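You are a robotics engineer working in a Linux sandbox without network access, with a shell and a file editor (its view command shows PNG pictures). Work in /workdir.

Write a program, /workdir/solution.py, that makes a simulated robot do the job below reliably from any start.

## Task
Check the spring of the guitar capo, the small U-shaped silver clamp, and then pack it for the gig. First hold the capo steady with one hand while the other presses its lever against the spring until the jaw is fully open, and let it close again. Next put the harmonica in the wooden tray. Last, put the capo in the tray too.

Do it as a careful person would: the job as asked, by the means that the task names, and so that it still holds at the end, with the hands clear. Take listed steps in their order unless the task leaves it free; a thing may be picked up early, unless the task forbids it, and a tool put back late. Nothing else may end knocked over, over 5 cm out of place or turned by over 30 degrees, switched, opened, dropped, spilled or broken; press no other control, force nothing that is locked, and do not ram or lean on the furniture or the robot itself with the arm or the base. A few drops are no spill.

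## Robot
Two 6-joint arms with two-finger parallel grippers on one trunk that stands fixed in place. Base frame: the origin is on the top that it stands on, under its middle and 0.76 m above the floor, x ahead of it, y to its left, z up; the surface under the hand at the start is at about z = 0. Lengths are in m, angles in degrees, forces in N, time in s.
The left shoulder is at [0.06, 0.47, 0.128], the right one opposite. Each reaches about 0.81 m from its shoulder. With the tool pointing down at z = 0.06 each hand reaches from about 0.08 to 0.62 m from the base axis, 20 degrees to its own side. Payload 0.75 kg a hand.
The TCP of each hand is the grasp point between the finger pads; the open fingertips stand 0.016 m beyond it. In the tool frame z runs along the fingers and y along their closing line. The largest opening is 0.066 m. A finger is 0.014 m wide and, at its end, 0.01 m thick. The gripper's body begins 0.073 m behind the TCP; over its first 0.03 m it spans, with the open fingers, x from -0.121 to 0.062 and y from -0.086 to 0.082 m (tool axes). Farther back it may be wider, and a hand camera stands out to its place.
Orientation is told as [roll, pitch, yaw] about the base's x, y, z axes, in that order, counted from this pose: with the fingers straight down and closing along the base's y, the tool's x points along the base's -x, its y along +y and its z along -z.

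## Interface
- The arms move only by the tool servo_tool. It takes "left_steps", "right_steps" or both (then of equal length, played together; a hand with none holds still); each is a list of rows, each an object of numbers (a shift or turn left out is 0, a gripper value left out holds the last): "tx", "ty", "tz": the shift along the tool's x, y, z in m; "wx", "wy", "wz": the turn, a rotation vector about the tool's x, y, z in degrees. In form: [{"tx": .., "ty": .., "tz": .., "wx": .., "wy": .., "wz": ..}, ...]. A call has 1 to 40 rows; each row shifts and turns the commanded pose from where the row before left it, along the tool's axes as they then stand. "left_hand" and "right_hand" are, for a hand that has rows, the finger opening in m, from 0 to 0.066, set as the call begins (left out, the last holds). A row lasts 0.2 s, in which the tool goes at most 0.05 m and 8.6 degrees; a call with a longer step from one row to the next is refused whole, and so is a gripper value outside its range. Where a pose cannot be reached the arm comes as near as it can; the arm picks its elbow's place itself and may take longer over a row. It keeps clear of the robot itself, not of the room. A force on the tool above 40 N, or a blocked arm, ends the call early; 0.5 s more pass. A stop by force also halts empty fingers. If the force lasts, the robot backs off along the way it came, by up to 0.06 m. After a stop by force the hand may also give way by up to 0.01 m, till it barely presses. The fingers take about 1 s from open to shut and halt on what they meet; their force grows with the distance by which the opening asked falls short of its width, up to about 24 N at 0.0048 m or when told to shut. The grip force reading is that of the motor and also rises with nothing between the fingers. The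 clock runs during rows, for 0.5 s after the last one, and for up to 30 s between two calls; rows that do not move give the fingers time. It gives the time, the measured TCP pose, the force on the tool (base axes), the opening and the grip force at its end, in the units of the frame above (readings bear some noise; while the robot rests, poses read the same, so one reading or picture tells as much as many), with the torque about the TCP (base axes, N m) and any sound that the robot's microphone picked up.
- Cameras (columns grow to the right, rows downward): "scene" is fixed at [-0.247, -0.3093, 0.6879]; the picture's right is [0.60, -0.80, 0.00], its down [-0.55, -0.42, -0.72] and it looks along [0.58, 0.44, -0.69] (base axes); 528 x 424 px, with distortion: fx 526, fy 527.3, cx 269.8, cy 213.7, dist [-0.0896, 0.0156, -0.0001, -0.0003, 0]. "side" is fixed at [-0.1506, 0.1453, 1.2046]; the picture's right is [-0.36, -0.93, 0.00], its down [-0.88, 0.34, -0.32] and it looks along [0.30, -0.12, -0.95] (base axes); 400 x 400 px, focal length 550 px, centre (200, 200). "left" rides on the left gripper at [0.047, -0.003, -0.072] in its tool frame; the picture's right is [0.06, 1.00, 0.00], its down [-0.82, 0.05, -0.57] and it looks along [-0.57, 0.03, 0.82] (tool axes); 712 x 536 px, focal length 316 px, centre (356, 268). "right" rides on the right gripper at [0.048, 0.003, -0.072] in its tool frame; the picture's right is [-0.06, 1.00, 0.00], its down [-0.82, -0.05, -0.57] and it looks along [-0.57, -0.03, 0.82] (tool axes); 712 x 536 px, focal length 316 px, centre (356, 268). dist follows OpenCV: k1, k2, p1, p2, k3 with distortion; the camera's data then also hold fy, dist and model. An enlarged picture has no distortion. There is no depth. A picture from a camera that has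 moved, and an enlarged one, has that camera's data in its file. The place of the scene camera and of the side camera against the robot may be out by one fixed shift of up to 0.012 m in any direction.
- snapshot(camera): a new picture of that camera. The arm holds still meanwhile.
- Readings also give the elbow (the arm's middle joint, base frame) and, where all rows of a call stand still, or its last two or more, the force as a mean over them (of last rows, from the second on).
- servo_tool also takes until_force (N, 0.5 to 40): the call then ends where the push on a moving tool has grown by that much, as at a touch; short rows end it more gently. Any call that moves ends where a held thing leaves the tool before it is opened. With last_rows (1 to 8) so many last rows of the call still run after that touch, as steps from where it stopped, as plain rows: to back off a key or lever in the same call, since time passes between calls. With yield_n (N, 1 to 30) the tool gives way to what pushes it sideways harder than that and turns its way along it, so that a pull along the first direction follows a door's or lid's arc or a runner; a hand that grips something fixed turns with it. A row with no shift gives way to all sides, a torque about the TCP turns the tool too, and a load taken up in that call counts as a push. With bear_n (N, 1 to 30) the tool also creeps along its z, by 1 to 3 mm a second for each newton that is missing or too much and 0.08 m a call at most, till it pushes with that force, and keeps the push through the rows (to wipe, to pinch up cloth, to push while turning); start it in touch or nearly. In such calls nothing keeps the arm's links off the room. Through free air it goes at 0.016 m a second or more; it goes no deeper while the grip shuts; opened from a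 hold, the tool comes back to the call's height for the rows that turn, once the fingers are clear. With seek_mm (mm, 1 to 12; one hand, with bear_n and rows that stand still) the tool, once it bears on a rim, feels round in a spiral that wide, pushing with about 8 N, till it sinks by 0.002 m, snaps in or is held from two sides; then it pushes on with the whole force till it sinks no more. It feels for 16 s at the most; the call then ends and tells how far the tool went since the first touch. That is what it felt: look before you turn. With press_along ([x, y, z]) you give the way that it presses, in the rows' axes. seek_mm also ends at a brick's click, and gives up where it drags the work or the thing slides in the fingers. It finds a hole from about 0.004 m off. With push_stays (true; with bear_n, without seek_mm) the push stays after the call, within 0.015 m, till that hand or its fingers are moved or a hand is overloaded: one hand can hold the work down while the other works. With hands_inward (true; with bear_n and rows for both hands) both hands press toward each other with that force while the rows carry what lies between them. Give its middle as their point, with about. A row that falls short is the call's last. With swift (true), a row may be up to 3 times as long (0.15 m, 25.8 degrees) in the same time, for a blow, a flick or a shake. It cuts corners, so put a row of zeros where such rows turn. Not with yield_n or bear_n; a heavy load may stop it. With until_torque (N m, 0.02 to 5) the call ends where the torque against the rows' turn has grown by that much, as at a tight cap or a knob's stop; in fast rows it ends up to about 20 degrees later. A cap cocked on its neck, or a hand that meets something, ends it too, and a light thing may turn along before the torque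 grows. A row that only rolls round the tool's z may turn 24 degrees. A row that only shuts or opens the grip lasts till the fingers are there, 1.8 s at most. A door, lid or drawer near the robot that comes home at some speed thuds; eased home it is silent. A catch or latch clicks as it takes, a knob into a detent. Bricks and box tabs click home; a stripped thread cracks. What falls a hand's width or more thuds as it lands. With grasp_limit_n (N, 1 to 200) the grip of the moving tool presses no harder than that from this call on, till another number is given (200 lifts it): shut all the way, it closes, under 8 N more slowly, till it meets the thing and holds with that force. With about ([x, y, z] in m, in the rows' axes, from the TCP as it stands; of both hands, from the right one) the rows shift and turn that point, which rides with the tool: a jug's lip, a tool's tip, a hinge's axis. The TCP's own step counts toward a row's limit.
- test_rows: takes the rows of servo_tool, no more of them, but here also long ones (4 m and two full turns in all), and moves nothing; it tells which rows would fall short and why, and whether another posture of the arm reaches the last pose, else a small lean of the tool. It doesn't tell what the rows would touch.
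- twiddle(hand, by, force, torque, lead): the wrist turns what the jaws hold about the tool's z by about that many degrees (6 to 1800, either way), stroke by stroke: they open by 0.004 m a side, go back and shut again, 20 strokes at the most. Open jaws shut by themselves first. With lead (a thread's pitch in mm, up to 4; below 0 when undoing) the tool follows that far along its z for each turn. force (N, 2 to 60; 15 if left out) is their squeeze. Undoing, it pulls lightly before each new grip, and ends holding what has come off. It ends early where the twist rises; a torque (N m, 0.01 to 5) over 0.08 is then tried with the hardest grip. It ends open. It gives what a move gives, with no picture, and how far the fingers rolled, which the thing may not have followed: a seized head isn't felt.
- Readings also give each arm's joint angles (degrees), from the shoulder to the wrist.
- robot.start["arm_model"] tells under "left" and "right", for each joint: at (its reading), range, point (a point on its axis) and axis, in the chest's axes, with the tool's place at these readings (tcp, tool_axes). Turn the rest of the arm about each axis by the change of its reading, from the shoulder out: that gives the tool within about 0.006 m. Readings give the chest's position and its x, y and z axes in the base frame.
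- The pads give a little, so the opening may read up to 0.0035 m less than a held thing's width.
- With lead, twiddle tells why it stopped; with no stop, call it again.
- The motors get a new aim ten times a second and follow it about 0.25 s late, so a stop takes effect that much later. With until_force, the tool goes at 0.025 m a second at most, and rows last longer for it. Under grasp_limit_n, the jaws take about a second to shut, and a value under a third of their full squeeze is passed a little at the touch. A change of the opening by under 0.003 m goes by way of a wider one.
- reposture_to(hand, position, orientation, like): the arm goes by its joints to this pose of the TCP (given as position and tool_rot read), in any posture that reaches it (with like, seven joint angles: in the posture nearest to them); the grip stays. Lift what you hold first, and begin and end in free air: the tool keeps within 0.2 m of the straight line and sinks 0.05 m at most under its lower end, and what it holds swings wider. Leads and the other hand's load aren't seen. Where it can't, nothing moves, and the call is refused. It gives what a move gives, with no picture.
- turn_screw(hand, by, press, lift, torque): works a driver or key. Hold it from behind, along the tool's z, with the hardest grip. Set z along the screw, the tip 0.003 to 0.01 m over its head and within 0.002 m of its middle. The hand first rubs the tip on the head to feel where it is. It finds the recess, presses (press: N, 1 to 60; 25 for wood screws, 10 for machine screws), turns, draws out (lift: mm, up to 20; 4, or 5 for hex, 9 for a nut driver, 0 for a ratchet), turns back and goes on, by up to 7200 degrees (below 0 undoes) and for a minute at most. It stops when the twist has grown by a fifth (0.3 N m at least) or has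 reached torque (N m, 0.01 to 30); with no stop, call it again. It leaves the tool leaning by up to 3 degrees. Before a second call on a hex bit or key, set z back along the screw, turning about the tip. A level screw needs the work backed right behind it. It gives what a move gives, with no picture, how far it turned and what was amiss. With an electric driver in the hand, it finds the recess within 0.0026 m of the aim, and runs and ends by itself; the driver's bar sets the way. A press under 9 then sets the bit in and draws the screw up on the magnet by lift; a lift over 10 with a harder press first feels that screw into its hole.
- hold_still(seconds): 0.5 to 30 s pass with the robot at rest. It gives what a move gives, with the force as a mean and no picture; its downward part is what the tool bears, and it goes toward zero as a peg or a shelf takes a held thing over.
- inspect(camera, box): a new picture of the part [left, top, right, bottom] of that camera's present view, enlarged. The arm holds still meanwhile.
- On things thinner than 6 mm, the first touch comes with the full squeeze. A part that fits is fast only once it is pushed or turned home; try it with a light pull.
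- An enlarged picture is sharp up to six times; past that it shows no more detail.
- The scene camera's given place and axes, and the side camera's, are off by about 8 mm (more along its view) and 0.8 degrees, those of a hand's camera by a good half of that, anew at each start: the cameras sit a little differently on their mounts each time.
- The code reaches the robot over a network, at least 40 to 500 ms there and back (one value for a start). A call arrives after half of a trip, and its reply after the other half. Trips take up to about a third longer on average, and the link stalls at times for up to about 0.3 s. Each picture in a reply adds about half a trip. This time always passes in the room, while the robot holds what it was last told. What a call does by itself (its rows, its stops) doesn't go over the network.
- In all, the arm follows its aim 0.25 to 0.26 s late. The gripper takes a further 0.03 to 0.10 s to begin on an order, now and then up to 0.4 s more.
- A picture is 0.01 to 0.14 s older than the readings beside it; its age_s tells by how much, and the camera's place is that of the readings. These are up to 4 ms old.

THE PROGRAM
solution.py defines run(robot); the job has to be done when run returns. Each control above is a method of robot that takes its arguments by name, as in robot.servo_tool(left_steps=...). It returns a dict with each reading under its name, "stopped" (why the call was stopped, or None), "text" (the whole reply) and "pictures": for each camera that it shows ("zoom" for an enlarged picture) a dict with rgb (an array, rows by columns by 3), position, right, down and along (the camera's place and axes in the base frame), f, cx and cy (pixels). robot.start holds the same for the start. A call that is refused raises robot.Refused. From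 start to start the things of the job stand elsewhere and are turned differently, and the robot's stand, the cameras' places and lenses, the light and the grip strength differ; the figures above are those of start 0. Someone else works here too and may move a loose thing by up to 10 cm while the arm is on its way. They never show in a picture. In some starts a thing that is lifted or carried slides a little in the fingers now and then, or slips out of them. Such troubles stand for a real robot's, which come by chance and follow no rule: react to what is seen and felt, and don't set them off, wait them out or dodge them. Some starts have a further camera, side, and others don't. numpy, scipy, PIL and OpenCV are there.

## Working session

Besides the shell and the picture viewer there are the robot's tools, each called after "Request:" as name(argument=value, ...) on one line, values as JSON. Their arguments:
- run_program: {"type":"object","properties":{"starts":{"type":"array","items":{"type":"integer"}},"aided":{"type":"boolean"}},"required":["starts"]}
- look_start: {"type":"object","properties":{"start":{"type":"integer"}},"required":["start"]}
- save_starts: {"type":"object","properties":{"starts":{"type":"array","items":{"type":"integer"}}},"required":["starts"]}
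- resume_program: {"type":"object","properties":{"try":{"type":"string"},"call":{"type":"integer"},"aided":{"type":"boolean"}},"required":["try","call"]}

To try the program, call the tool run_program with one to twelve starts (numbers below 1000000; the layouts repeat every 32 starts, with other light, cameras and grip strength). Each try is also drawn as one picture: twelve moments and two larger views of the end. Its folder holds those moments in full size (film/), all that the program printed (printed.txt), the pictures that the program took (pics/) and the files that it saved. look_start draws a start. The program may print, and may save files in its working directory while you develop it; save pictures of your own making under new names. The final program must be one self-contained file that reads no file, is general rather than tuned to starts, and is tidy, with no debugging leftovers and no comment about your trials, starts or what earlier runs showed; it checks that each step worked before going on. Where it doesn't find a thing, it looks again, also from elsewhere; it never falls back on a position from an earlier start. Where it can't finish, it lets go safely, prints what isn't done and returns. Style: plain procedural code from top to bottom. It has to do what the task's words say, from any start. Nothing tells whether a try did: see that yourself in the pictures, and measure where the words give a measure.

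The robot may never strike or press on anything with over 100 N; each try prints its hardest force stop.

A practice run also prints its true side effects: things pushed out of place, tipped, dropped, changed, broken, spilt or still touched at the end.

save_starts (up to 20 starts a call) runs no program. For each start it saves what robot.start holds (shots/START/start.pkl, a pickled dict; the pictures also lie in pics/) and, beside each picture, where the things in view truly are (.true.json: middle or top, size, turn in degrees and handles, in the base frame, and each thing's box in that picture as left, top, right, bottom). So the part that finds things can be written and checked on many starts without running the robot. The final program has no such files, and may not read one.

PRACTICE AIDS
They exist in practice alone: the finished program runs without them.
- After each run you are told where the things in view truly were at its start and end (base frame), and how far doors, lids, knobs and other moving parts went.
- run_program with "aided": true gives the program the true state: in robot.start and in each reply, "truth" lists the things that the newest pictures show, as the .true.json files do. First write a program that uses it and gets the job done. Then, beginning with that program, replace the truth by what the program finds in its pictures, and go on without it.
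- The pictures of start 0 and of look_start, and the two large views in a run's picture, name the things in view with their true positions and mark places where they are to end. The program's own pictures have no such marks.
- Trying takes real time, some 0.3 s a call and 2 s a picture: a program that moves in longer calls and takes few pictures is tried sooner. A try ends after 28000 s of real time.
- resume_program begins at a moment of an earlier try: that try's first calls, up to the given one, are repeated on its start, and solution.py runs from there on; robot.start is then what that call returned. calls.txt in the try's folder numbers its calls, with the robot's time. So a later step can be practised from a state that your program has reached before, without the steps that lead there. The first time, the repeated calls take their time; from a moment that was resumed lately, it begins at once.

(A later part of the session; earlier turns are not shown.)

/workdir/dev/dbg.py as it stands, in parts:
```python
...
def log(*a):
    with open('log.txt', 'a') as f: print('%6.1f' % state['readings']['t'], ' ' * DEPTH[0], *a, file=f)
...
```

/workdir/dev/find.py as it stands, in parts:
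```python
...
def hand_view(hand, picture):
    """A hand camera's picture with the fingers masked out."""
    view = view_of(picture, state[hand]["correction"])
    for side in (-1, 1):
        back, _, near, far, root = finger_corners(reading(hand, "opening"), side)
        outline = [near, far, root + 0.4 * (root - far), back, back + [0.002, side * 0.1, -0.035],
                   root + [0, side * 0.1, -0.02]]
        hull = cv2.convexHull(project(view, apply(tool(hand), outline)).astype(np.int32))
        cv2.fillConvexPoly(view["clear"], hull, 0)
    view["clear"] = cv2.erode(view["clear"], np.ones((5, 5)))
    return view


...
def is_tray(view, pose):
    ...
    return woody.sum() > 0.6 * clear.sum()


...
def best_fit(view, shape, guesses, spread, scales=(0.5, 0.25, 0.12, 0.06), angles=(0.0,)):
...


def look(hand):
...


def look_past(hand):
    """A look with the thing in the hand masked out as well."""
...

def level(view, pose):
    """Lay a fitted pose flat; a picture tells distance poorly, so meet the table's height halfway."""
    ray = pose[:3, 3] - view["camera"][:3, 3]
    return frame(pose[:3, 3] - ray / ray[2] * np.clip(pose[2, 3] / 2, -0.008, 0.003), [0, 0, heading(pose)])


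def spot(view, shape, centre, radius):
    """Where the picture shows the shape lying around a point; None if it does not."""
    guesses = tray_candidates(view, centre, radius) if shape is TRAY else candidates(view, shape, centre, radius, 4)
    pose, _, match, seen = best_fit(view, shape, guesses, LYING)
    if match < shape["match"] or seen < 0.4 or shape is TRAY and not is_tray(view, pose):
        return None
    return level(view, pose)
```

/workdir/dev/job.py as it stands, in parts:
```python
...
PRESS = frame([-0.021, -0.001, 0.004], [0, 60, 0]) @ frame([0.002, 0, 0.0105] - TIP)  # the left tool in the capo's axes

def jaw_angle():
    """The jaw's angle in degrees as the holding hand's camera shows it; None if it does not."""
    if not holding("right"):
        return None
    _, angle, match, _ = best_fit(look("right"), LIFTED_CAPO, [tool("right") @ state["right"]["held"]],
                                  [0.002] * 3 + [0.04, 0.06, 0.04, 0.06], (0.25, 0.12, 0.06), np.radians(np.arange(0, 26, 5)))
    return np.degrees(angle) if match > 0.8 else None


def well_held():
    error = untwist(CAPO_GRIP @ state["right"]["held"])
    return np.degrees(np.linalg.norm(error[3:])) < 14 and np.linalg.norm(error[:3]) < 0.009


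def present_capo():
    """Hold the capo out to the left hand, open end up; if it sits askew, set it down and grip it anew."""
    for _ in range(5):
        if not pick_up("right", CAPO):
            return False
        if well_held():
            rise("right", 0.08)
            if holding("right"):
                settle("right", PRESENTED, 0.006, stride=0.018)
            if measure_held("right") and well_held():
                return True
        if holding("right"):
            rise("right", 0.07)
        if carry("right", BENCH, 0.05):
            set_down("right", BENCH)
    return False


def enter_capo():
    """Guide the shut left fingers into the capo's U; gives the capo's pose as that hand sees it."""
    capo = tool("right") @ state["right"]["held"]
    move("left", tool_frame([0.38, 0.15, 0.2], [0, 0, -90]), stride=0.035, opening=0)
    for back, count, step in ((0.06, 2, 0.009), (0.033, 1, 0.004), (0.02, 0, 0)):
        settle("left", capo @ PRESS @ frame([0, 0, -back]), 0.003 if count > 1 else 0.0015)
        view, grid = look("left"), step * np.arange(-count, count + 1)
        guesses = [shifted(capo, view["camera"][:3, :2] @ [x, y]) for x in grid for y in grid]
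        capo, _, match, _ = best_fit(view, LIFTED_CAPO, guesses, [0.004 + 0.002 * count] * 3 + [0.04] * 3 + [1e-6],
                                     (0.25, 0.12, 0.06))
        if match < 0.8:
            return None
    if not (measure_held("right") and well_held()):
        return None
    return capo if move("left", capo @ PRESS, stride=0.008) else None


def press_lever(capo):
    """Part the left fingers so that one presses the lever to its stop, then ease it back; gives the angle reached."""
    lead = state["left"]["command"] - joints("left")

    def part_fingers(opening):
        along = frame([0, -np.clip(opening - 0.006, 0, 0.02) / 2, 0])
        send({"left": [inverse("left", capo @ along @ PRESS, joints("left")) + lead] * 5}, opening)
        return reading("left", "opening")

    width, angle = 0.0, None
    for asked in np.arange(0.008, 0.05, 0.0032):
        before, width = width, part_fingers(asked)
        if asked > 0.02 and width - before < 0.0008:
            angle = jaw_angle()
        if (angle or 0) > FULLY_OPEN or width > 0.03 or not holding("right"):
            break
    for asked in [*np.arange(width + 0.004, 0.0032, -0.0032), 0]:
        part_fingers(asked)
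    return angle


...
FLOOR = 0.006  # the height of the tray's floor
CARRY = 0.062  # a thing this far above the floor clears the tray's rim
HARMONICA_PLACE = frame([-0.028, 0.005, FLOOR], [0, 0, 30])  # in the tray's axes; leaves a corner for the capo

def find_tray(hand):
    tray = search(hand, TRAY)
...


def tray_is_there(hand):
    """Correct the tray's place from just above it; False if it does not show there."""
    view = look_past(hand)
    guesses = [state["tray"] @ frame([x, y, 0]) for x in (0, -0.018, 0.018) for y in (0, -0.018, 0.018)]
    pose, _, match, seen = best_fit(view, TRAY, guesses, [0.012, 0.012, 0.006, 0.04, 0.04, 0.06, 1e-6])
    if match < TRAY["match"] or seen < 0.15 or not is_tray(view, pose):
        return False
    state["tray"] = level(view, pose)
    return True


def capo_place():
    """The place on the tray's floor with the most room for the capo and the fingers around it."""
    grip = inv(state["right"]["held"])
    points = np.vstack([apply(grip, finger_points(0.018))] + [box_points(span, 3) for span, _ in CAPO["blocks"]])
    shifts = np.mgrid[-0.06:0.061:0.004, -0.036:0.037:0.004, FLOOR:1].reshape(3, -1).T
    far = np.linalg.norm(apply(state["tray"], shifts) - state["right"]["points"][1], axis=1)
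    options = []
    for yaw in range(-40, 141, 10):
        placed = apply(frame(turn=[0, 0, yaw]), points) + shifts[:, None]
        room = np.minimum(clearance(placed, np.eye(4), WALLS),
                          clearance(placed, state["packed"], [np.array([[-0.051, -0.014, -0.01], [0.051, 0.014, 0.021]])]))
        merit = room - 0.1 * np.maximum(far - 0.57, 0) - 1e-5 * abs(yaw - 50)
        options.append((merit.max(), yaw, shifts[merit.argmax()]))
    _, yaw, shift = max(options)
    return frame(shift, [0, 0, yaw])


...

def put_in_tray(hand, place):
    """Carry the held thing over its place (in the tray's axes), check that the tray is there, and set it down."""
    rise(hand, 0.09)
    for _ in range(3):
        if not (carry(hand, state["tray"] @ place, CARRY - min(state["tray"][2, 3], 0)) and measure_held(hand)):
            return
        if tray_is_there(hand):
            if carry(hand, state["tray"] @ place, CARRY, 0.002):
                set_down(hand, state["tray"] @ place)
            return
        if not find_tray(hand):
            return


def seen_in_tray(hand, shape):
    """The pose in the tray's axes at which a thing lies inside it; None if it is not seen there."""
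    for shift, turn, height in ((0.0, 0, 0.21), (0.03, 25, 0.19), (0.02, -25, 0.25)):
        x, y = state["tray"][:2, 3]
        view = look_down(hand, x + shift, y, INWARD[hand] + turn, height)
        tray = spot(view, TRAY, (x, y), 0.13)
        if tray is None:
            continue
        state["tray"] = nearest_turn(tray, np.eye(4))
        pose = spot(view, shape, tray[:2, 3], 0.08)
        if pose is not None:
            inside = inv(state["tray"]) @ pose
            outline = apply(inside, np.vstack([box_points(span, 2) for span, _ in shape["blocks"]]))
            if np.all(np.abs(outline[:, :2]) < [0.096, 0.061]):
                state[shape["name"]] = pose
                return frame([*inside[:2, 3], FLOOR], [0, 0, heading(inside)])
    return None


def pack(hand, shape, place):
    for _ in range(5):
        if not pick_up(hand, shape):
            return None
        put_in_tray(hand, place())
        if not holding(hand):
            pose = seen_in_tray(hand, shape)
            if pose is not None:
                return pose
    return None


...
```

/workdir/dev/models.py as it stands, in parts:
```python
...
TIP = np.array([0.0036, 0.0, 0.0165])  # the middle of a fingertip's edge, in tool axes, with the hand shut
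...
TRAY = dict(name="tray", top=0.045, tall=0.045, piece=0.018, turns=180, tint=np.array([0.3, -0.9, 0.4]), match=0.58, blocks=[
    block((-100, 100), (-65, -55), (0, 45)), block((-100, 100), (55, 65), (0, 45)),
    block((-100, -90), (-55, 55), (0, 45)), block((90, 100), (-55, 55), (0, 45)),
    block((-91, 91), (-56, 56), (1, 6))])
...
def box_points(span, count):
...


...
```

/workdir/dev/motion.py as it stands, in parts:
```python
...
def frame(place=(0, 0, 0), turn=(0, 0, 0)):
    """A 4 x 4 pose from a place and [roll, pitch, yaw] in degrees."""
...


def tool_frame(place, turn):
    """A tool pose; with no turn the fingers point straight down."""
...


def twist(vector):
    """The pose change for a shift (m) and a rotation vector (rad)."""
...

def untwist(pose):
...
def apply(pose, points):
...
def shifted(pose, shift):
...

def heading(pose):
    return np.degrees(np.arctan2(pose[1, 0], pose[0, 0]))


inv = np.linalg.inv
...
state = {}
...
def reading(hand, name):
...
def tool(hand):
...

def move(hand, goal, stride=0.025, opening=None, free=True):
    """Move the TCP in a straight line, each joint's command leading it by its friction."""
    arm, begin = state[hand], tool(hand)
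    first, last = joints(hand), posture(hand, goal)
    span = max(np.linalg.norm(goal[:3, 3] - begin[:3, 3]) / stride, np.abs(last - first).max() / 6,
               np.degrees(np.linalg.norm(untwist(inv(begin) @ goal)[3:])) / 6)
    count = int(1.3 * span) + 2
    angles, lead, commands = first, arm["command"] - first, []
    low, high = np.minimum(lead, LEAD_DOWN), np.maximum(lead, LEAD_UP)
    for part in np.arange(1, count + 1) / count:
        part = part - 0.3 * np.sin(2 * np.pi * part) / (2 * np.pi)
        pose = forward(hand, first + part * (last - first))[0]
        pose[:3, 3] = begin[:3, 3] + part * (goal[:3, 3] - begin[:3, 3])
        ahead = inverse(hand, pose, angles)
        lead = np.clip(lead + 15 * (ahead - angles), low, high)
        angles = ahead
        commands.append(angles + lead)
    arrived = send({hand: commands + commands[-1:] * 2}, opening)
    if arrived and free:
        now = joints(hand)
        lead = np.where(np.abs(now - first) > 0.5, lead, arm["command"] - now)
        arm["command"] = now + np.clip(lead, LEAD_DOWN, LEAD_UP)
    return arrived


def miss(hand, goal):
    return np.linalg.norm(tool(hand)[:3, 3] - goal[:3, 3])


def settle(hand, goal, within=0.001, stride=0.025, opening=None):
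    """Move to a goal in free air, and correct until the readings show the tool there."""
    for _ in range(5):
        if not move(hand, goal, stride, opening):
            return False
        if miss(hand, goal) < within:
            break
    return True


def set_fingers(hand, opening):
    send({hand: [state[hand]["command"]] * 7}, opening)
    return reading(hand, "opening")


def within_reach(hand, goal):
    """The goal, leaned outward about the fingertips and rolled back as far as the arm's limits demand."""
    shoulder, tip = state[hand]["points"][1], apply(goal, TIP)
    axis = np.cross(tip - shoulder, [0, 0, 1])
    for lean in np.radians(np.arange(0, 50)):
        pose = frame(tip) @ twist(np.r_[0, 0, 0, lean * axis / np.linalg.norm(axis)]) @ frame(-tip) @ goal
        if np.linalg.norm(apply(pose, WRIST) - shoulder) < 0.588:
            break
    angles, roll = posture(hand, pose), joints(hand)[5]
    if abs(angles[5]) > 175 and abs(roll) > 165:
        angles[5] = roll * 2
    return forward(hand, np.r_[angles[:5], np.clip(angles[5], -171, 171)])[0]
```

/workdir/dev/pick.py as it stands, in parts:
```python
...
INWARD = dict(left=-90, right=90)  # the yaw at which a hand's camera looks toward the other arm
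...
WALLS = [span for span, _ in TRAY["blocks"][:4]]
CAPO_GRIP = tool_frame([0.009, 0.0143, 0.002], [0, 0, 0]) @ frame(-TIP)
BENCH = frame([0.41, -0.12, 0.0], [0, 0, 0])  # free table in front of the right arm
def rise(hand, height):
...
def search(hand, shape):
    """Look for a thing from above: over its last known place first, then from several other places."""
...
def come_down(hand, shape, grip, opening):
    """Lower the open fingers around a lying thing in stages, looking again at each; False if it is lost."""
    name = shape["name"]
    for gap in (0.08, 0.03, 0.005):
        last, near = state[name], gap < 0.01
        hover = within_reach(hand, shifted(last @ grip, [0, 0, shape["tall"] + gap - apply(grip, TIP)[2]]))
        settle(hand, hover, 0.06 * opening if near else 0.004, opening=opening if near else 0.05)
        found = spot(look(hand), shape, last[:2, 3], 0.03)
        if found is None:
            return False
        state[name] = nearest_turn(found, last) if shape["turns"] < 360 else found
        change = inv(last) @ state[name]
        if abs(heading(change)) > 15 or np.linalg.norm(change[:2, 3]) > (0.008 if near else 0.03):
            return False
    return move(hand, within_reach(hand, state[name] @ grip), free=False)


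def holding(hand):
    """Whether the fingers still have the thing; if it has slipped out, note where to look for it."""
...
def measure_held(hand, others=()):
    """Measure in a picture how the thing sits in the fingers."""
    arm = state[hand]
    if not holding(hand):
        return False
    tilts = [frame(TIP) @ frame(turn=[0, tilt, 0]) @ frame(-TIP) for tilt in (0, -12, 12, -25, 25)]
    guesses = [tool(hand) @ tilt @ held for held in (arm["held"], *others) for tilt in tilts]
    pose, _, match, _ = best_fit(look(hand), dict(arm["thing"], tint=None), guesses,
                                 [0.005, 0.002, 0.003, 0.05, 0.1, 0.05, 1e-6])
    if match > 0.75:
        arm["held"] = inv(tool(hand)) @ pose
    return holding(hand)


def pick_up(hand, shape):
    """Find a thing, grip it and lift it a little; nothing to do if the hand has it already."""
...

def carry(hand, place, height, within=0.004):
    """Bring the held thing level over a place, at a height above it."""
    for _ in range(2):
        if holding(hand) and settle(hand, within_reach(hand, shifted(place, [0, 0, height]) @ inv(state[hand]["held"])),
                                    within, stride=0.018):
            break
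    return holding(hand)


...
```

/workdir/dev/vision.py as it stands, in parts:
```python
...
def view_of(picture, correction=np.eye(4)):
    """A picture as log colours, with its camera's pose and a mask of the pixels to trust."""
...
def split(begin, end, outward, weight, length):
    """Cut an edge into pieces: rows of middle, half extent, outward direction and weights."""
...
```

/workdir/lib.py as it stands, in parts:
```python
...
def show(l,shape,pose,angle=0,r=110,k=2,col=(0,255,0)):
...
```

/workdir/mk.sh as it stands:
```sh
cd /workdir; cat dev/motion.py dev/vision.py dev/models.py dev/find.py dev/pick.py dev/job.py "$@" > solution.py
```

```bash
cd /workdir && python - <<'E'
def sub(f,*pairs):
    s=open(f).read()
    for a,b in pairs:
        assert s.count(a)==1,(f,a,s.count(a))
        s=s.replace(a,b)
    open(f,'w').write(s)
def between(f,a,b,new):
    s=open(f).read();i=s.index(a);j=s.index(b,i) if b else len(s);open(f,'w').write(s[:i]+new+s[j:])
open('ed.py','w').write('''def sub(f,*pairs):
    s=open(f).read()
    for a,b in pairs:
        assert s.count(a)==1,(f,a,s.count(a))
        s=s.replace(a,b)
    open(f,'w').write(s)
def between(f,a,b,new):
    s=open(f).read();i=s.index(a);j=s.index(b,i) if b else len(s);open(f,'w').write(s[:i]+new+s[j:])
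''')
sub('dev/motion.py',
 ('stride=0.025, opening=None, free=True):','stride=0.025, opening=None):'),('if arrived and free:','if arrived:'),
 ('''def heading(pose)''','''def turned(pose, point, rotation):
    """A pose turned about a point by a rotation vector (rad)."""
    return frame(point) @ twist(np.r_[0, 0, 0, rotation]) @ frame(-point) @ pose


def heading(pose)'''),
 ('''frame(tip) @ twist(np.r_[0, 0, 0, lean * axis / np.linalg.norm(axis)]) @ frame(-tip) @ goal''','''turned(goal, tip, lean * axis / np.linalg.norm(axis))'''))
between('dev/motion.py','def miss(','def set_fingers','''def settle(hand, goal, within, stride=0.025, opening=None, tries=5):
    """Move to a goal, and correct until the readings show the tool there; False if the robot stopped."""
    for _ in range(tries):
        if not move(hand, goal, stride, opening):
            return False
        if np.linalg.norm(tool(hand)[:3, 3] - goal[:3, 3]) < within:
            break
    return True


''')
between('dev/find.py','def level(','def spot(','''def level(view, pose):
    """Lay a fitted pose flat. Its tilt is the hand's own; from afar, trust the table's height over the picture's."""
    pose = turned(pose, view["tip"], np.cross(pose[:3, 2], [0, 0, 1]))
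    ray = pose[:3, 3] - view["camera"][:3, 3]
    doubt = 1 / (1 + (0.14 / np.linalg.norm(ray)) ** 4)
    return frame(pose[:3, 3] - ray / ray[2] * doubt * pose[2, 3], [0, 0, heading(pose)])


''')
sub('dev/find.py',('''    view = view_of(picture, state[hand]["correction"])
''','''    view = dict(view_of(picture, state[hand]["correction"]), tip=apply(tool(hand), TIP))
'''),('def spot(view, shape, centre, radius):','def spot(view, shape, centre, radius, slack=0.0):'),('match < shape["match"] or','match < shape["match"] - slack or'))
between('dev/pick.py','def carry(',None,'''def tool_for(hand, place, height):
    """The tool pose that has the held thing level above a place, as far as a small tilt of the hand allows."""
    arm = state[hand]
    goal = place @ inv(arm["held"])
    axis = np.cross(goal[:3, 2], [0, 0, -1])
    goal = turned(goal, apply(goal, TIP), axis * max(1 - np.radians(15) / (np.linalg.norm(axis) + 1e-9), 0))
    underside = np.vstack([box_points(span, 2) for span, _ in arm["thing"]["blocks"]]) * [1, 1, 0]
    sag = place[2, 3] - apply(within_reach(hand, goal) @ arm["held"], underside)[:, 2].min()
    return within_reach(hand, shifted(goal, [0, 0, height + sag if height else 0]))


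def carry(hand, place, height, within=0.005):
    """Bring the held thing over a place; False if it is lost on the way."""
    for _ in range(3):
        if holding(hand) and settle(hand, tool_for(hand, place, height), within, stride=0.018):
            break
    return holding(hand)


def set_down(hand, place):
    """Lower the held thing onto a place, open the fingers a little and lift them away."""
    arm = state[hand]
    if carry(hand, place, 0.012, 0.0025):
        move(hand, tool_for(hand, place, 0), stride=0.006)
    if holding(hand):
        state[arm["thing"]["name"]], arm["thing"] = place, None
        set_fingers(hand, reading(hand, "opening") + 0.009)
    rise(hand, 0.12)
''')
sub('dev/pick.py',('0.0143, 0.002]','0.0143, 0.001]'),('last[:2, 3], 0.03)','last[:2, 3], 0.03, slack=0.1)'),
 ('return move(hand, within_reach(hand, state[name] @ grip), free=False)','return settle(hand, within_reach(hand, state[name] @ grip), 0.0015, stride=0.012, tries=2)'))
between('dev/pick.py','    tilts = [frame(TIP)','    return holding(hand)\n\n\ndef pick_up','''    view, shape, fits = look(hand), dict(arm["thing"], tint=None), []
    for held in (arm["held"], *others):
        for tilt in (0, -0.2, 0.2, -0.45, 0.45):
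            pose, _, match, _ = best_fit(view, shape, [tool(hand) @ turned(held, TIP, [0, tilt, 0])],
                                         [0.005, 0.002, 0.003, 0.05, 0.08, 0.05, 1e-6])
            fits.append((match - 0.15 * abs(tilt), len(fits), pose))
    if max(fits)[0] > 0.7:
        arm["held"] = inv(tool(hand)) @ max(fits)[2]
''')
between('dev/job.py','PRESS =','def jaw_angle','''PRESS = frame([-0.021, -0.001, 0.004], [0, 60, 0]) @ frame([0.002, 0, 0] - TIP)  # left fingertips at the U's mouth


''')
between('dev/job.py','def well_held','def present_capo','''def well_held():
    """Whether the capo sits about square in the fingers, with the tips well down on its bar."""
    held = state["right"]["held"]
    x, _, z = apply(inv(held), TIP)
    return np.degrees(np.linalg.norm(untwist(CAPO_GRIP @ held)[3:])) < 20 and -0.003 < x < 0.021 and z < 0.005


''')
sub('dev/job.py',('def enter_capo():','def enter_capo(depth):'),
 ("gives the capo's pose as that hand sees it.","gives the tool's pose there, or None."),
 ('((0.06, 2, 0.009), (0.033, 1, 0.004), (0.02, 0, 0))','((0.05, 2, 0.009), (0.023, 1, 0.004), (0.01, 0, 0))'),
 ('''    return capo if move("left", capo @ PRESS, stride=0.008) else None''','''    inside = capo @ PRESS @ frame([0, 0, depth])
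    return inside if move("left", inside, stride=0.008) else None'''),
 ('def press_lever(capo):','def press_lever(inside):'),('capo @ along @ PRESS','inside @ along'),
 ('width - before < 0.0008','width - before < 0.0013'),
 ('''    for _ in range(5):
        if not present_capo():
            return False
        capo = enter_capo()
        opened = None if capo is None else press_lever(capo)
        move("left", tool("left") @ frame([0, 0, -0.07]), stride=0.015)
''','''    for depth in (0.007, 0.007, 0.009, 0.009, 0.011):
        if not present_capo():
            return False
        inside = enter_capo(depth)
        opened = None if inside is None else press_lever(inside)
        along_bar = (tool("right") @ state["right"]["held"])[:3, 0]
        move("left", shifted(tool("left"), -0.025 * along_bar), stride=0.004)
        move("left", tool("left") @ frame([0, 0, -0.05]))
'''),
 ('frame([-0.028, 0.005, FLOOR], [0, 0, 30])','frame([-0.028, 0.002, FLOOR], [0, 0, 33])'))
between('dev/job.py','def tray_is_there','def capo_place','''def tray_is_there(hand):
    """Carry the held thing over the tray and correct the tray's place from there; False if it does not show."""
    tray = state["tray"]
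    over = tray @ frame([0.01, 0, FLOOR], [0, 0, INWARD[hand]]) @ tool_frame([-0.025, 0, 0], [0, 0, 0]) @ state[hand]["held"]
    if not carry(hand, frame([*over[:2, 3], FLOOR], [0, 0, heading(over)]), CARRY):
        return False
    view = look_past(hand)
    guesses = [tray @ frame([x, y, 0]) for x in (0, -0.018, 0.018) for y in (0, -0.018, 0.018)]
    pose, _, match, seen = best_fit(view, TRAY, guesses, [0.012, 0.012, 0.006, 0.04, 0.04, 0.06, 1e-6])
    if match < TRAY["match"] or seen < 0.15 or not is_tray(view, pose):
        return False
    state["tray"] = level(view, pose)
    return True


''')
between('dev/job.py','def put_in_tray','def seen_in_tray','''def put_in_tray(hand, place):
    """Set the held thing down in the tray; place() tells where, in the tray's axes."""
    rise(hand, 0.095)
    for _ in range(3):
        if holding(hand) and tray_is_there(hand):
            if measure_held(hand):
                target = state["tray"] @ place()
                if carry(hand, target, CARRY, 0.003) and measure_held(hand):
                    set_down(hand, target)
            return
        if not (holding(hand) and find_tray(hand)):
            return


''')
sub('dev/job.py',('put_in_tray(hand, place())','put_in_tray(hand, place)'),('CARRY = 0.062','CARRY = 0.06'))
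E
sh mk.sh dev/dbg.py; python -c "import solution"
cat > rep.py <<'E'
import sys,glob,re,os
for d in sorted(glob.glob('runs/%s_*'%sys.argv[1]),key=lambda x:int(x.split('start')[1])):
    if not os.path.exists(d+'/log.txt'): continue
    T=open(d+'/log.txt').read().split('\n');c=lambda k:sum(k in l for l in T)
    print(d,'| t',T[-2].split()[0],'search',c('> search'),'downF',c('< come_down False'),'enter',c('> enter_capo'),'enterF',c('< enter_capo None'),'trayF',c('< tray_is_there False'),'setdown',c('> set_down'),'seenF',c('< seen_in_tray None'),'jaw',[l.split()[-1][:4] for l in T if '< jaw_angle' in l])
    m={}
    for l in T:
        r=re.search(r'FIT \d+ (\w+).* m ([\d.]+) s ([\d.]+)',l)
        if r: m.setdefault(r[1],[]).append(r[2][1:] if r[2][0]=='0' else '1')
    print('   m',*['%s:%s'%(k[0],' '.join(sorted(v)[:3])) for k,v in m.items()],'| in tray',*[' '.join(l.split()[3:5]+l.split()[-1:]) for l in T if '< seen_in_tray (' in l])
    on=False;w=[]
    for l in T:
        if '> press_lever' in l: on=True
        if on and 'fingers left' in l: w.append((float(l.split()[3]),float(l.split()[4])))
        if '< press_lever' in l:
            on=False
            if w: print('   press first %.1f max %.1f/%.1f last %.1f/%.1f'%tuple(1e3*x for x in (w[0][1],max(w)[1],max(w)[0],w[-2][1],w[-2][0])),end='')
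            w=[]
    h=[(l.split()[0],re.findall(r'[-\d.]+',l.split('held (')[1])) for l in T if '< measure_held' in l]
    print('  held x/z/tilt',*['%.0f/%.0f/%.0f'%(float(v[0]),float(v[2]),float(v[4])) for t,v in h])
    for l in T:
        if 'STOPPED' in l: print('   ',' '.join(l.split())[:110])
E
```

```text
(no output)
```

Request:
run_program(starts=[2,13,18,23], aided=true)

```text
start 2: the program ran to its end; ended at 294 s after 111 calls; force stops 1, the hardest at 40 N; side effects: none; picture: runs/017_start2/film.png
truly, at the start (base frame, m): guitar capo middle [0.446, -0.025, 0.006], turned 103.0 degrees; capo jaw middle [0.46, -0.022, 0.006], turned to -0.0 degrees (shut 0.0, open 25.0); harmonica middle [0.159, 0.352, 0.011], turned -70.0 degrees; wooden tray top [0.22, 0.08, 0.006], turned 0.0 degrees; drive gain knob middle [0.216, -0.098, 0.043], turned to 135.0 degrees (shut 0.0, open 270.0); aa battery middle [0.35, 0.05, 0.007], turned 0.0 degrees; drive tone knob middle [0.216, -0.132, 0.043], turned to 135.0 degrees (shut 0.0, open 270.0); wooden tray middle [0.22, 0.08, 0.023], turned 0.0 degrees; patch lead plug middle [0.249, -0.131, 0.018], turned -90.0 degrees; drive pedal footswitch middle [0.144, -0.115, 0.046], slid to -0.0 (shut 0.0, open 0.002); drive pedal middle [0.18, -0.115, 0.018], turned -90.0 degrees; patch lead middle [0.308, -0.175, 0.011]; echo time knob middle [0.216, -0.218, 0.043], turned to 135.0 degrees (shut 0.0, open 270.0); patch lead plug middle [0.249, -0.219, 0.018], turned -90.0 degrees; echo mix knob middle [0.216, -0.252, 0.043], turned to 135.0 degrees (shut 0.0, open 270.0); echo pedal footswitch middle [0.144, -0.235, 0.046], slid to -0.0 (shut 0.0, open 0.002)
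truly, at the end (base frame, m): guitar capo middle [0.26, 0.053, 0.012], turned 12.0 degrees; capo jaw middle [0.263, 0.039, 0.012], turned to -0.0 degrees (shut 0.0, open 25.0); harmonica middle [0.2, 0.094, 0.017], turned 39.0 degrees; wooden tray top [0.22, 0.08, 0.006], turned 0.0 degrees; patch lead middle [0.308, -0.175, 0.011]; patch lead plug middle [0.249, -0.219, 0.018], turned -90.0 degrees; echo mix knob middle [0.216, -0.252, 0.043], turned to 135.0 degrees (shut 0.0, open 270.0); echo time knob middle [0.216, -0.218, 0.043], turned to 135.0 degrees (shut 0.0, open 270.0); patch lead plug middle [0.249, -0.131, 0.018], turned -90.0 degrees; drive tone knob middle [0.216, -0.132, 0.043], turned to 135.0 degrees (shut 0.0, open 270.0); drive gain knob middle [0.216, -0.098, 0.043], turned to 135.0 degrees (shut 0.0, open 270.0); echo pedal middle [0.18, -0.235, 0.018], turned -90.0 degrees; echo pedal footswitch middle [0.144, -0.235, 0.046], slid to -0.0 (shut 0.0, open 0.002); drive pedal middle [0.18, -0.115, 0.018], turned -90.0 degrees; drive pedal footswitch middle [0.144, -0.115, 0.046], slid to -0.0 (shut 0.0, open 0.002); wooden tray middle [0.22, 0.08, 0.023], turned 0.0 degrees
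truly, parts that move: capo jaw turns from 0 (shut) to 25 (open) degrees: -0 at the start, -0 to 25 on the way, -0 at the end; drive gain knob turns from 0 (shut) to 270 (open) degrees: 135 at the start, 135 to 135 on the way, 135 at the end; drive tone knob turns from 0 (shut) to 270 (open) degrees: 135 at the start, 135 to 135 on the way, 135 at the end; drive pedal footswitch slides from 0 (shut) to 2 (open) mm: -0 at the start, -0 to -0 on the way, -0 at the end; echo time knob turns from 0 (shut) to 270 (open) degrees: 135 at the start, 135 to 135 on the way, 135 at the end; echo mix knob turns from 0 (shut) to 270 (open) degrees: 135 at the start, 135 to 135 on the way, 135 at the end; echo pedal footswitch slides from 0 (shut) to 2 (open) mm: -0 at the start, -0 to -0 on the way, -0 at the end; power strip switch turns from -12 (shut) to 12 (open) degrees: 12 at the start, 12 to 12 on the way, 12 at the end
All done.

start 13: the program ran to its end; ended at 491 s after 182 calls; force stops 4, the hardest at 40 N; side effects: none; picture: runs/017_start13/film.png
truly, at the start (base frame, m): guitar capo middle [0.385, -0.005, 0.006], turned -126.0 degrees; capo jaw middle [0.374, 0.003, 0.006], turned to -0.0 degrees (shut 0.0, open 25.0); harmonica middle [0.24, 0.355, 0.011], turned 117.0 degrees; wooden tray top [0.17, 0.08, 0.006], turned 0.0 degrees; drive gain knob middle [0.166, -0.098, 0.043], turned to 135.0 degrees (shut 0.0, open 270.0); aa battery middle [0.3, 0.05, 0.007], turned 0.0 degrees; drive tone knob middle [0.166, -0.132, 0.043], turned to 135.0 degrees (shut 0.0, open 270.0); patch lead plug middle [0.199, -0.131, 0.018], turned -90.0 degrees; patch lead middle [0.258, -0.175, 0.011]; wooden tray middle [0.17, 0.08, 0.023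], turned 0.0 degrees; drive pedal middle [0.13, -0.115, 0.018], turned -90.0 degrees; echo time knob middle [0.166, -0.218, 0.043], turned to 135.0 degrees (shut 0.0, open 270.0); patch lead plug middle [0.199, -0.219, 0.018], turned -90.0 degrees; echo mix knob middle [0.166, -0.252, 0.043], turned to 135.0 degrees (shut 0.0, open 270.0); power strip switch middle [0.502, 0.415, 0.04], turned to 12.0 degrees (shut -12.0, open 12.0); echo pedal middle [0.13, -0.235, 0.018], turned -90.0 degrees
truly, at the end (base frame, m): guitar capo middle [0.21, 0.058, 0.012], turned -9.0 degrees; capo jaw middle [0.207, 0.044, 0.012], turned to -0.0 degrees (shut 0.0, open 25.0); harmonica middle [0.136, 0.116, 0.017], turned -160.0 degrees; wooden tray top [0.171, 0.088, 0.006], turned 1.0 degrees; patch lead middle [0.258, -0.175, 0.011]; patch lead plug middle [0.199, -0.219, 0.018], turned -90.0 degrees; echo mix knob middle [0.166, -0.252, 0.043], turned to 135.0 degrees (shut 0.0, open 270.0); echo time knob middle [0.166, -0.218, 0.043], turned to 135.0 degrees (shut 0.0, open 270.0); power strip switch middle [0.502, 0.415, 0.04], turned to 12.0 degrees (shut -12.0, open 12.0); patch lead plug middle [0.199, -0.131, 0.018], turned -90.0 degrees; drive tone knob middle [0.166, -0.132, 0.043], turned to 135.0 degrees (shut 0.0, open 270.0); drive gain knob middle [0.166, -0.098, 0.043], turned to 135.0 degrees (shut 0.0, open 270.0); echo pedal middle [0.13, -0.235, 0.018], turned -90.0 degrees; wooden tray middle [0.171, 0.088, 0.023], turned 1.0 degrees; pick tin middle [0.27, 0.57, 0.012], turned 0.0 degrees; guitar pick middle [0.285, 0.571, 0.005], turned -180.0 degrees
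truly, parts that move: capo jaw turns from 0 (shut) to 25 (open) degrees: -0 at the start, -0 to 25 on the way, -0 at the end; drive gain knob turns from 0 (shut) to 270 (open) degrees: 135 at the start, 135 to 135 on the way, 135 at the end; drive tone knob turns from 0 (shut) to 270 (open) degrees: 135 at the start, 135 to 135 on the way, 135 at the end; echo time knob turns from 0 (shut) to 270 (open) degrees: 135 at the start, 135 to 135 on the way, 135 at the end; echo mix knob turns from 0 (shut) to 270 (open) degrees: 135 at the start, 135 to 135 on the way, 135 at the end; power strip switch turns from -12 (shut) to 12 (open) degrees: 12 at the start, 12 to 12 on the way, 12 at the end; echo pedal footswitch slides from 0 (shut) to 2 (open) mm: -0 at the start, -0 to -0 on the way, -0 at the end; drive pedal footswitch slides from 0 (shut) to 2 (open) mm: -0 at the start, -0 to -0 on the way, -0 at the end
All done.

start 18: the program ran to its end; ended at 500 s after 180 calls; force stops 6, the hardest at 53 N; side effects: none; picture: runs/017_start18/film.png
truly, at the start (base frame, m): guitar capo middle [0.374, -0.214, 0.006], turned -61.0 degrees; capo jaw middle [0.361, -0.22, 0.006], turned to -0.0 degrees (shut 0.0, open 25.0); harmonica middle [0.248, 0.129, 0.011], turned -8.0 degrees; wooden tray top [0.17, 0.03, 0.006], turned 0.0 degrees; aa battery middle [0.3, 0.0, 0.007], turned 0.0 degrees; patch lead middle [0.258, -0.225, 0.011]; wooden tray middle [0.17, 0.03, 0.023], turned 0.0 degrees; patch lead plug middle [0.199, -0.181, 0.018], turned -90.0 degrees; patch lead plug middle [0.199, -0.269, 0.018], turned -90.0 degrees; drive tone knob middle [0.166, -0.182, 0.043], turned to 135.0 degrees (shut 0.0, open 270.0); echo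 time knob middle [0.166, -0.268, 0.043], turned to 135.0 degrees (shut 0.0, open 270.0); drive gain knob middle [0.166, -0.148, 0.043], turned to 135.0 degrees (shut 0.0, open 270.0); echo mix knob middle [0.166, -0.302, 0.043], turned to 135.0 degrees (shut 0.0, open 270.0); drive pedal middle [0.13, -0.165, 0.018], turned -90.0 degrees; echo pedal middle [0.13, -0.285, 0.018], turned -90.0 degrees; drive pedal footswitch middle [0.094, -0.165, 0.046], slid to -0.0 (shut 0.0, open 0.002)
truly, at the end (base frame, m): guitar capo middle [0.414, -0.125, 0.006], turned 2.0 degrees; capo jaw middle [0.414, -0.139, 0.006], turned to -0.0 degrees (shut 0.0, open 25.0); harmonica middle [0.248, 0.129, 0.011], turned -8.0 degrees; wooden tray top [0.178, 0.017, 0.006], turned 1.0 degrees; patch lead middle [0.258, -0.225, 0.011]; patch lead plug middle [0.199, -0.269, 0.018], turned -90.0 degrees; power strip switch middle [0.502, 0.365, 0.04], turned to 12.0 degrees (shut -12.0, open 12.0); patch lead plug middle [0.199, -0.181, 0.018], turned -90.0 degrees; echo time knob middle [0.166, -0.268, 0.043], turned to 135.0 degrees (shut 0.0, open 270.0); echo mix knob middle [0.166, -0.302, 0.043], turned to 135.0 degrees (shut 0.0, open 270.0); drive tone knob middle [0.166, -0.182, 0.043], turned to 135.0 degrees (shut 0.0, open 270.0); pick tin middle [0.27, 0.52, 0.012], turned 0.0 degrees; guitar pick middle [0.285, 0.521, 0.005], turned -180.0 degrees; drive gain knob middle [0.166, -0.148, 0.043], turned to 135.0 degrees (shut 0.0, open 270.0); echo pedal middle [0.13, -0.285, 0.018], turned -90.0 degrees; guitar string box middle [0.391, 0.568, 0.012], turned -81.0 degrees
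truly, parts that move: capo jaw turns from 0 (shut) to 25 (open) degrees: -0 at the start, -0 to 25 on the way, -0 at the end; drive tone knob turns from 0 (shut) to 270 (open) degrees: 135 at the start, 135 to 135 on the way, 135 at the end; echo time knob turns from 0 (shut) to 270 (open) degrees: 135 at the start, 135 to 135 on the way, 135 at the end; drive gain knob turns from 0 (shut) to 270 (open) degrees: 135 at the start, 135 to 135 on the way, 135 at the end; echo mix knob turns from 0 (shut) to 270 (open) degrees: 135 at the start, 135 to 135 on the way, 135 at the end; drive pedal footswitch slides from 0 (shut) to 2 (open) mm: -0 at the start, -0 to -0 on the way, -0 at the end; power strip switch turns from -12 (shut) to 12 (open) degrees: 12 at the start, 12 to 12 on the way, 12 at the end
Not done: put the harmonica in the tray; put the capo in the tray

start 23: the program ran to its end; ended at 431 s after 157 calls; force stops 0; side effects: none; picture: runs/017_start23/film.png
truly, at the start (base frame, m): guitar capo middle [0.491, -0.06, 0.006], turned 160.0 degrees; capo jaw middle [0.496, -0.047, 0.006], turned to -0.0 degrees (shut 0.0, open 25.0); harmonica middle [0.307, 0.154, 0.011], turned -19.0 degrees; wooden tray top [0.22, 0.03, 0.006], turned 0.0 degrees; drive gain knob middle [0.216, -0.148, 0.043], turned to 135.0 degrees (shut 0.0, open 270.0); drive tone knob middle [0.216, -0.182, 0.043], turned to 135.0 degrees (shut 0.0, open 270.0); patch lead plug middle [0.249, -0.181, 0.018], turned -90.0 degrees; patch lead middle [0.308, -0.225, 0.011]; wooden tray middle [0.22, 0.03, 0.023], turned 0.0 degrees; echo time knob middle [0.216, -0.268, 0.043], turned to 135.0 degrees (shut 0.0, open 270.0); aa battery middle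 [0.35, 0.0, 0.007], turned 0.0 degrees; patch lead plug middle [0.249, -0.269, 0.018], turned -90.0 degrees; drive pedal middle [0.18, -0.165, 0.018], turned -90.0 degrees; echo mix knob middle [0.216, -0.302, 0.043], turned to 135.0 degrees (shut 0.0, open 270.0); echo pedal middle [0.18, -0.285, 0.018], turned -90.0 degrees; power strip switch middle [0.552, 0.365, 0.04], turned to 12.0 degrees (shut -12.0, open 12.0)
truly, at the end (base frame, m): guitar capo middle [0.258, 0.011, 0.012], turned 11.0 degrees; capo jaw middle [0.26, -0.003, 0.012], turned to -0.0 degrees (shut 0.0, open 25.0); harmonica middle [0.195, 0.043, 0.017], turned 38.0 degrees; wooden tray top [0.22, 0.03, 0.006], turned 0.0 degrees; patch lead middle [0.308, -0.225, 0.011]; patch lead plug middle [0.249, -0.269, 0.018], turned -90.0 degrees; echo time knob middle [0.216, -0.268, 0.043], turned to 135.0 degrees (shut 0.0, open 270.0); patch lead plug middle [0.249, -0.181, 0.018], turned -90.0 degrees; echo mix knob middle [0.216, -0.302, 0.043], turned to 135.0 degrees (shut 0.0, open 270.0); drive tone knob middle [0.216, -0.182, 0.043], turned to 135.0 degrees (shut 0.0, open 270.0); drive gain knob middle [0.216, -0.148, 0.043], turned to 135.0 degrees (shut 0.0, open 270.0); echo pedal middle [0.18, -0.285, 0.018], turned -90.0 degrees; pick tin middle [0.32, 0.52, 0.012], turned 0.0 degrees; guitar pick middle [0.305, 0.519, 0.005], turned 0.0 degrees; guitar pick middle [0.335, 0.521, 0.005], turned -180.0 degrees; echo pedal footswitch middle [0.144, -0.285, 0.046], slid to -0.0 (shut 0.0, open 0.002)
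truly, parts that move: capo jaw turns from 0 (shut) to 25 (open) degrees: -0 at the start, -0 to 25 on the way, -0 at the end; drive gain knob turns from 0 (shut) to 270 (open) degrees: 135 at the start, 135 to 135 on the way, 135 at the end; drive tone knob turns from 0 (shut) to 270 (open) degrees: 135 at the start, 135 to 135 on the way, 135 at the end; echo time knob turns from 0 (shut) to 270 (open) degrees: 135 at the start, 135 to 135 on the way, 135 at the end; echo mix knob turns from 0 (shut) to 270 (open) degrees: 135 at the start, 135 to 135 on the way, 135 at the end; power strip switch turns from -12 (shut) to 12 (open) degrees: 12 at the start, 12 to 12 on the way, 12 at the end; drive pedal footswitch slides from 0 (shut) to 2 (open) mm: -0 at the start, -0 to -0 on the way, -0 at the end; echo pedal footswitch slides from 0 (shut) to 2 (open) mm: -0 at the start, -0 to -0 on the way, -0 at the end
All done.
```

```bash
cd /workdir; python rep.py 017
```

```text
runs/017_start2 | t 294.0 search 4 downF 1 enter 1 enterF 0 trayF 0 setdown 2 seenF 0 jaw ['25.3', '-2.4']
   m c:.64 .68 .85 t:.71 .71 .78 h:.22 .71 .75 | in tray (-14.8 7.2 38.5) (32.0 -11.9 11.3)
   press first 3.5 max 18.6/27.2 last 0.1/3.4  held x/z/tilt 13/19/2 11/19/-0 11/19/-0 1/24/1 1/23/2 -0/24/1 14/23/-11 17/21/-18
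    129.6 STOPPED stopped in row 4 (left hand): the force on the tool passed its limit at 40 N (the readings are f
runs/017_start13 | t 491.1 search 5 downF 0 enter 2 enterF 0 trayF 1 setdown 3 seenF 0 jaw ['-1.6', '25.1', '1.05']
   m c:.75 .80 .81 t:.65 .66 .69 h:.75 .77 .80 | in tray (-25.3 31.7 19.1) (33.8 -18.7 -9.7)
   press first 5.1 max 36.8/37.1 last 8.9/5.1   press first 5.0 max 25.2/33.6 last 2.0/3.6  held x/z/tilt 11/18/-0 12/18/-1 12/18/-2 18/21/-20 13/17/-8 13/17/-5 13/18/-5 0/25/2 -0/26/4 -1/26/3 13/18/-4 12/18/-3
    133.2 STOPPED stopped in row 4 (left hand): the force on the tool passed its limit at 40 N (the readings are f
    137.5 STOPPED stopped in row 8 (left hand): the held thing left the tool; the commanded pose is now the measur
    393.4 STOPPED stopped in row 3 (left hand): the force on the tool passed its limit at 40 N (the readings are f
    400.2 STOPPED stopped in row 4 (left hand): the force on the tool passed its limit at 40 N (the readings are f
    407.1 STOPPED stopped in row 4 (left hand): the force on the tool passed its limit at 40 N (the readings are f
runs/017_start18 | t 499.4 search 10 downF 7 enter 1 enterF 0 trayF 0 setdown 2 seenF 0 jaw ['25.6', '0.43']
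   m c:.53 .84 .86 t:.87 h:.63 .82 .85 | in tray
   press first 4.3 max 18.9/27.2 last 0.3/3.7  held x/z/tilt 12/22/0 13/18/-0 13/18/-2 14/18/-2
    255.1 STOPPED stopped in row 4 (left hand): the force on the tool passed its limit at 42 N (the readings are f
    291.8 STOPPED stopped in row 3 (left hand): the force on the tool passed its limit at 53 N (the readings are f
    334.4 STOPPED stopped in row 3 (left hand): the force on the tool passed its limit at 47 N (the readings are f
    377.2 STOPPED stopped in row 3 (left hand): the force on the tool passed its limit at 51 N (the readings are f
    421.6 STOPPED stopped in row 4 (left hand): the force on the tool passed its limit at 46 N (the readings are f
    463.5 STOPPED stopped in row 2 (left hand): the force on the tool passed its limit at 52 N (the readings are f
runs/017_start23 | t 431.1 search 5 downF 1 enter 2 enterF 0 trayF 1 setdown 2 seenF 0 jaw ['0.14', '25.0', '0.90']
   m c:.37 .83 .83 t:.69 .69 .71 h:.70 .70 .79 | in tray (-25.0 19.5 38.4) (46.7 -31.9 11.9)
   press first 4.8 max 33.9/34.2 last 8.5/5.4   press first 4.2 max 21.4/30.4 last 3.5/6.2  held x/z/tilt 12/21/2 11/21/2 12/21/2 14/20/-1 14/20/-2 -3/22/-1 -2/22/-1 -3/22/-0 14/21/-3 13/22/-2
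    174.8 STOPPED stopped in row 5 (left hand): the held thing left the tool; the commanded pose is now the measur
```

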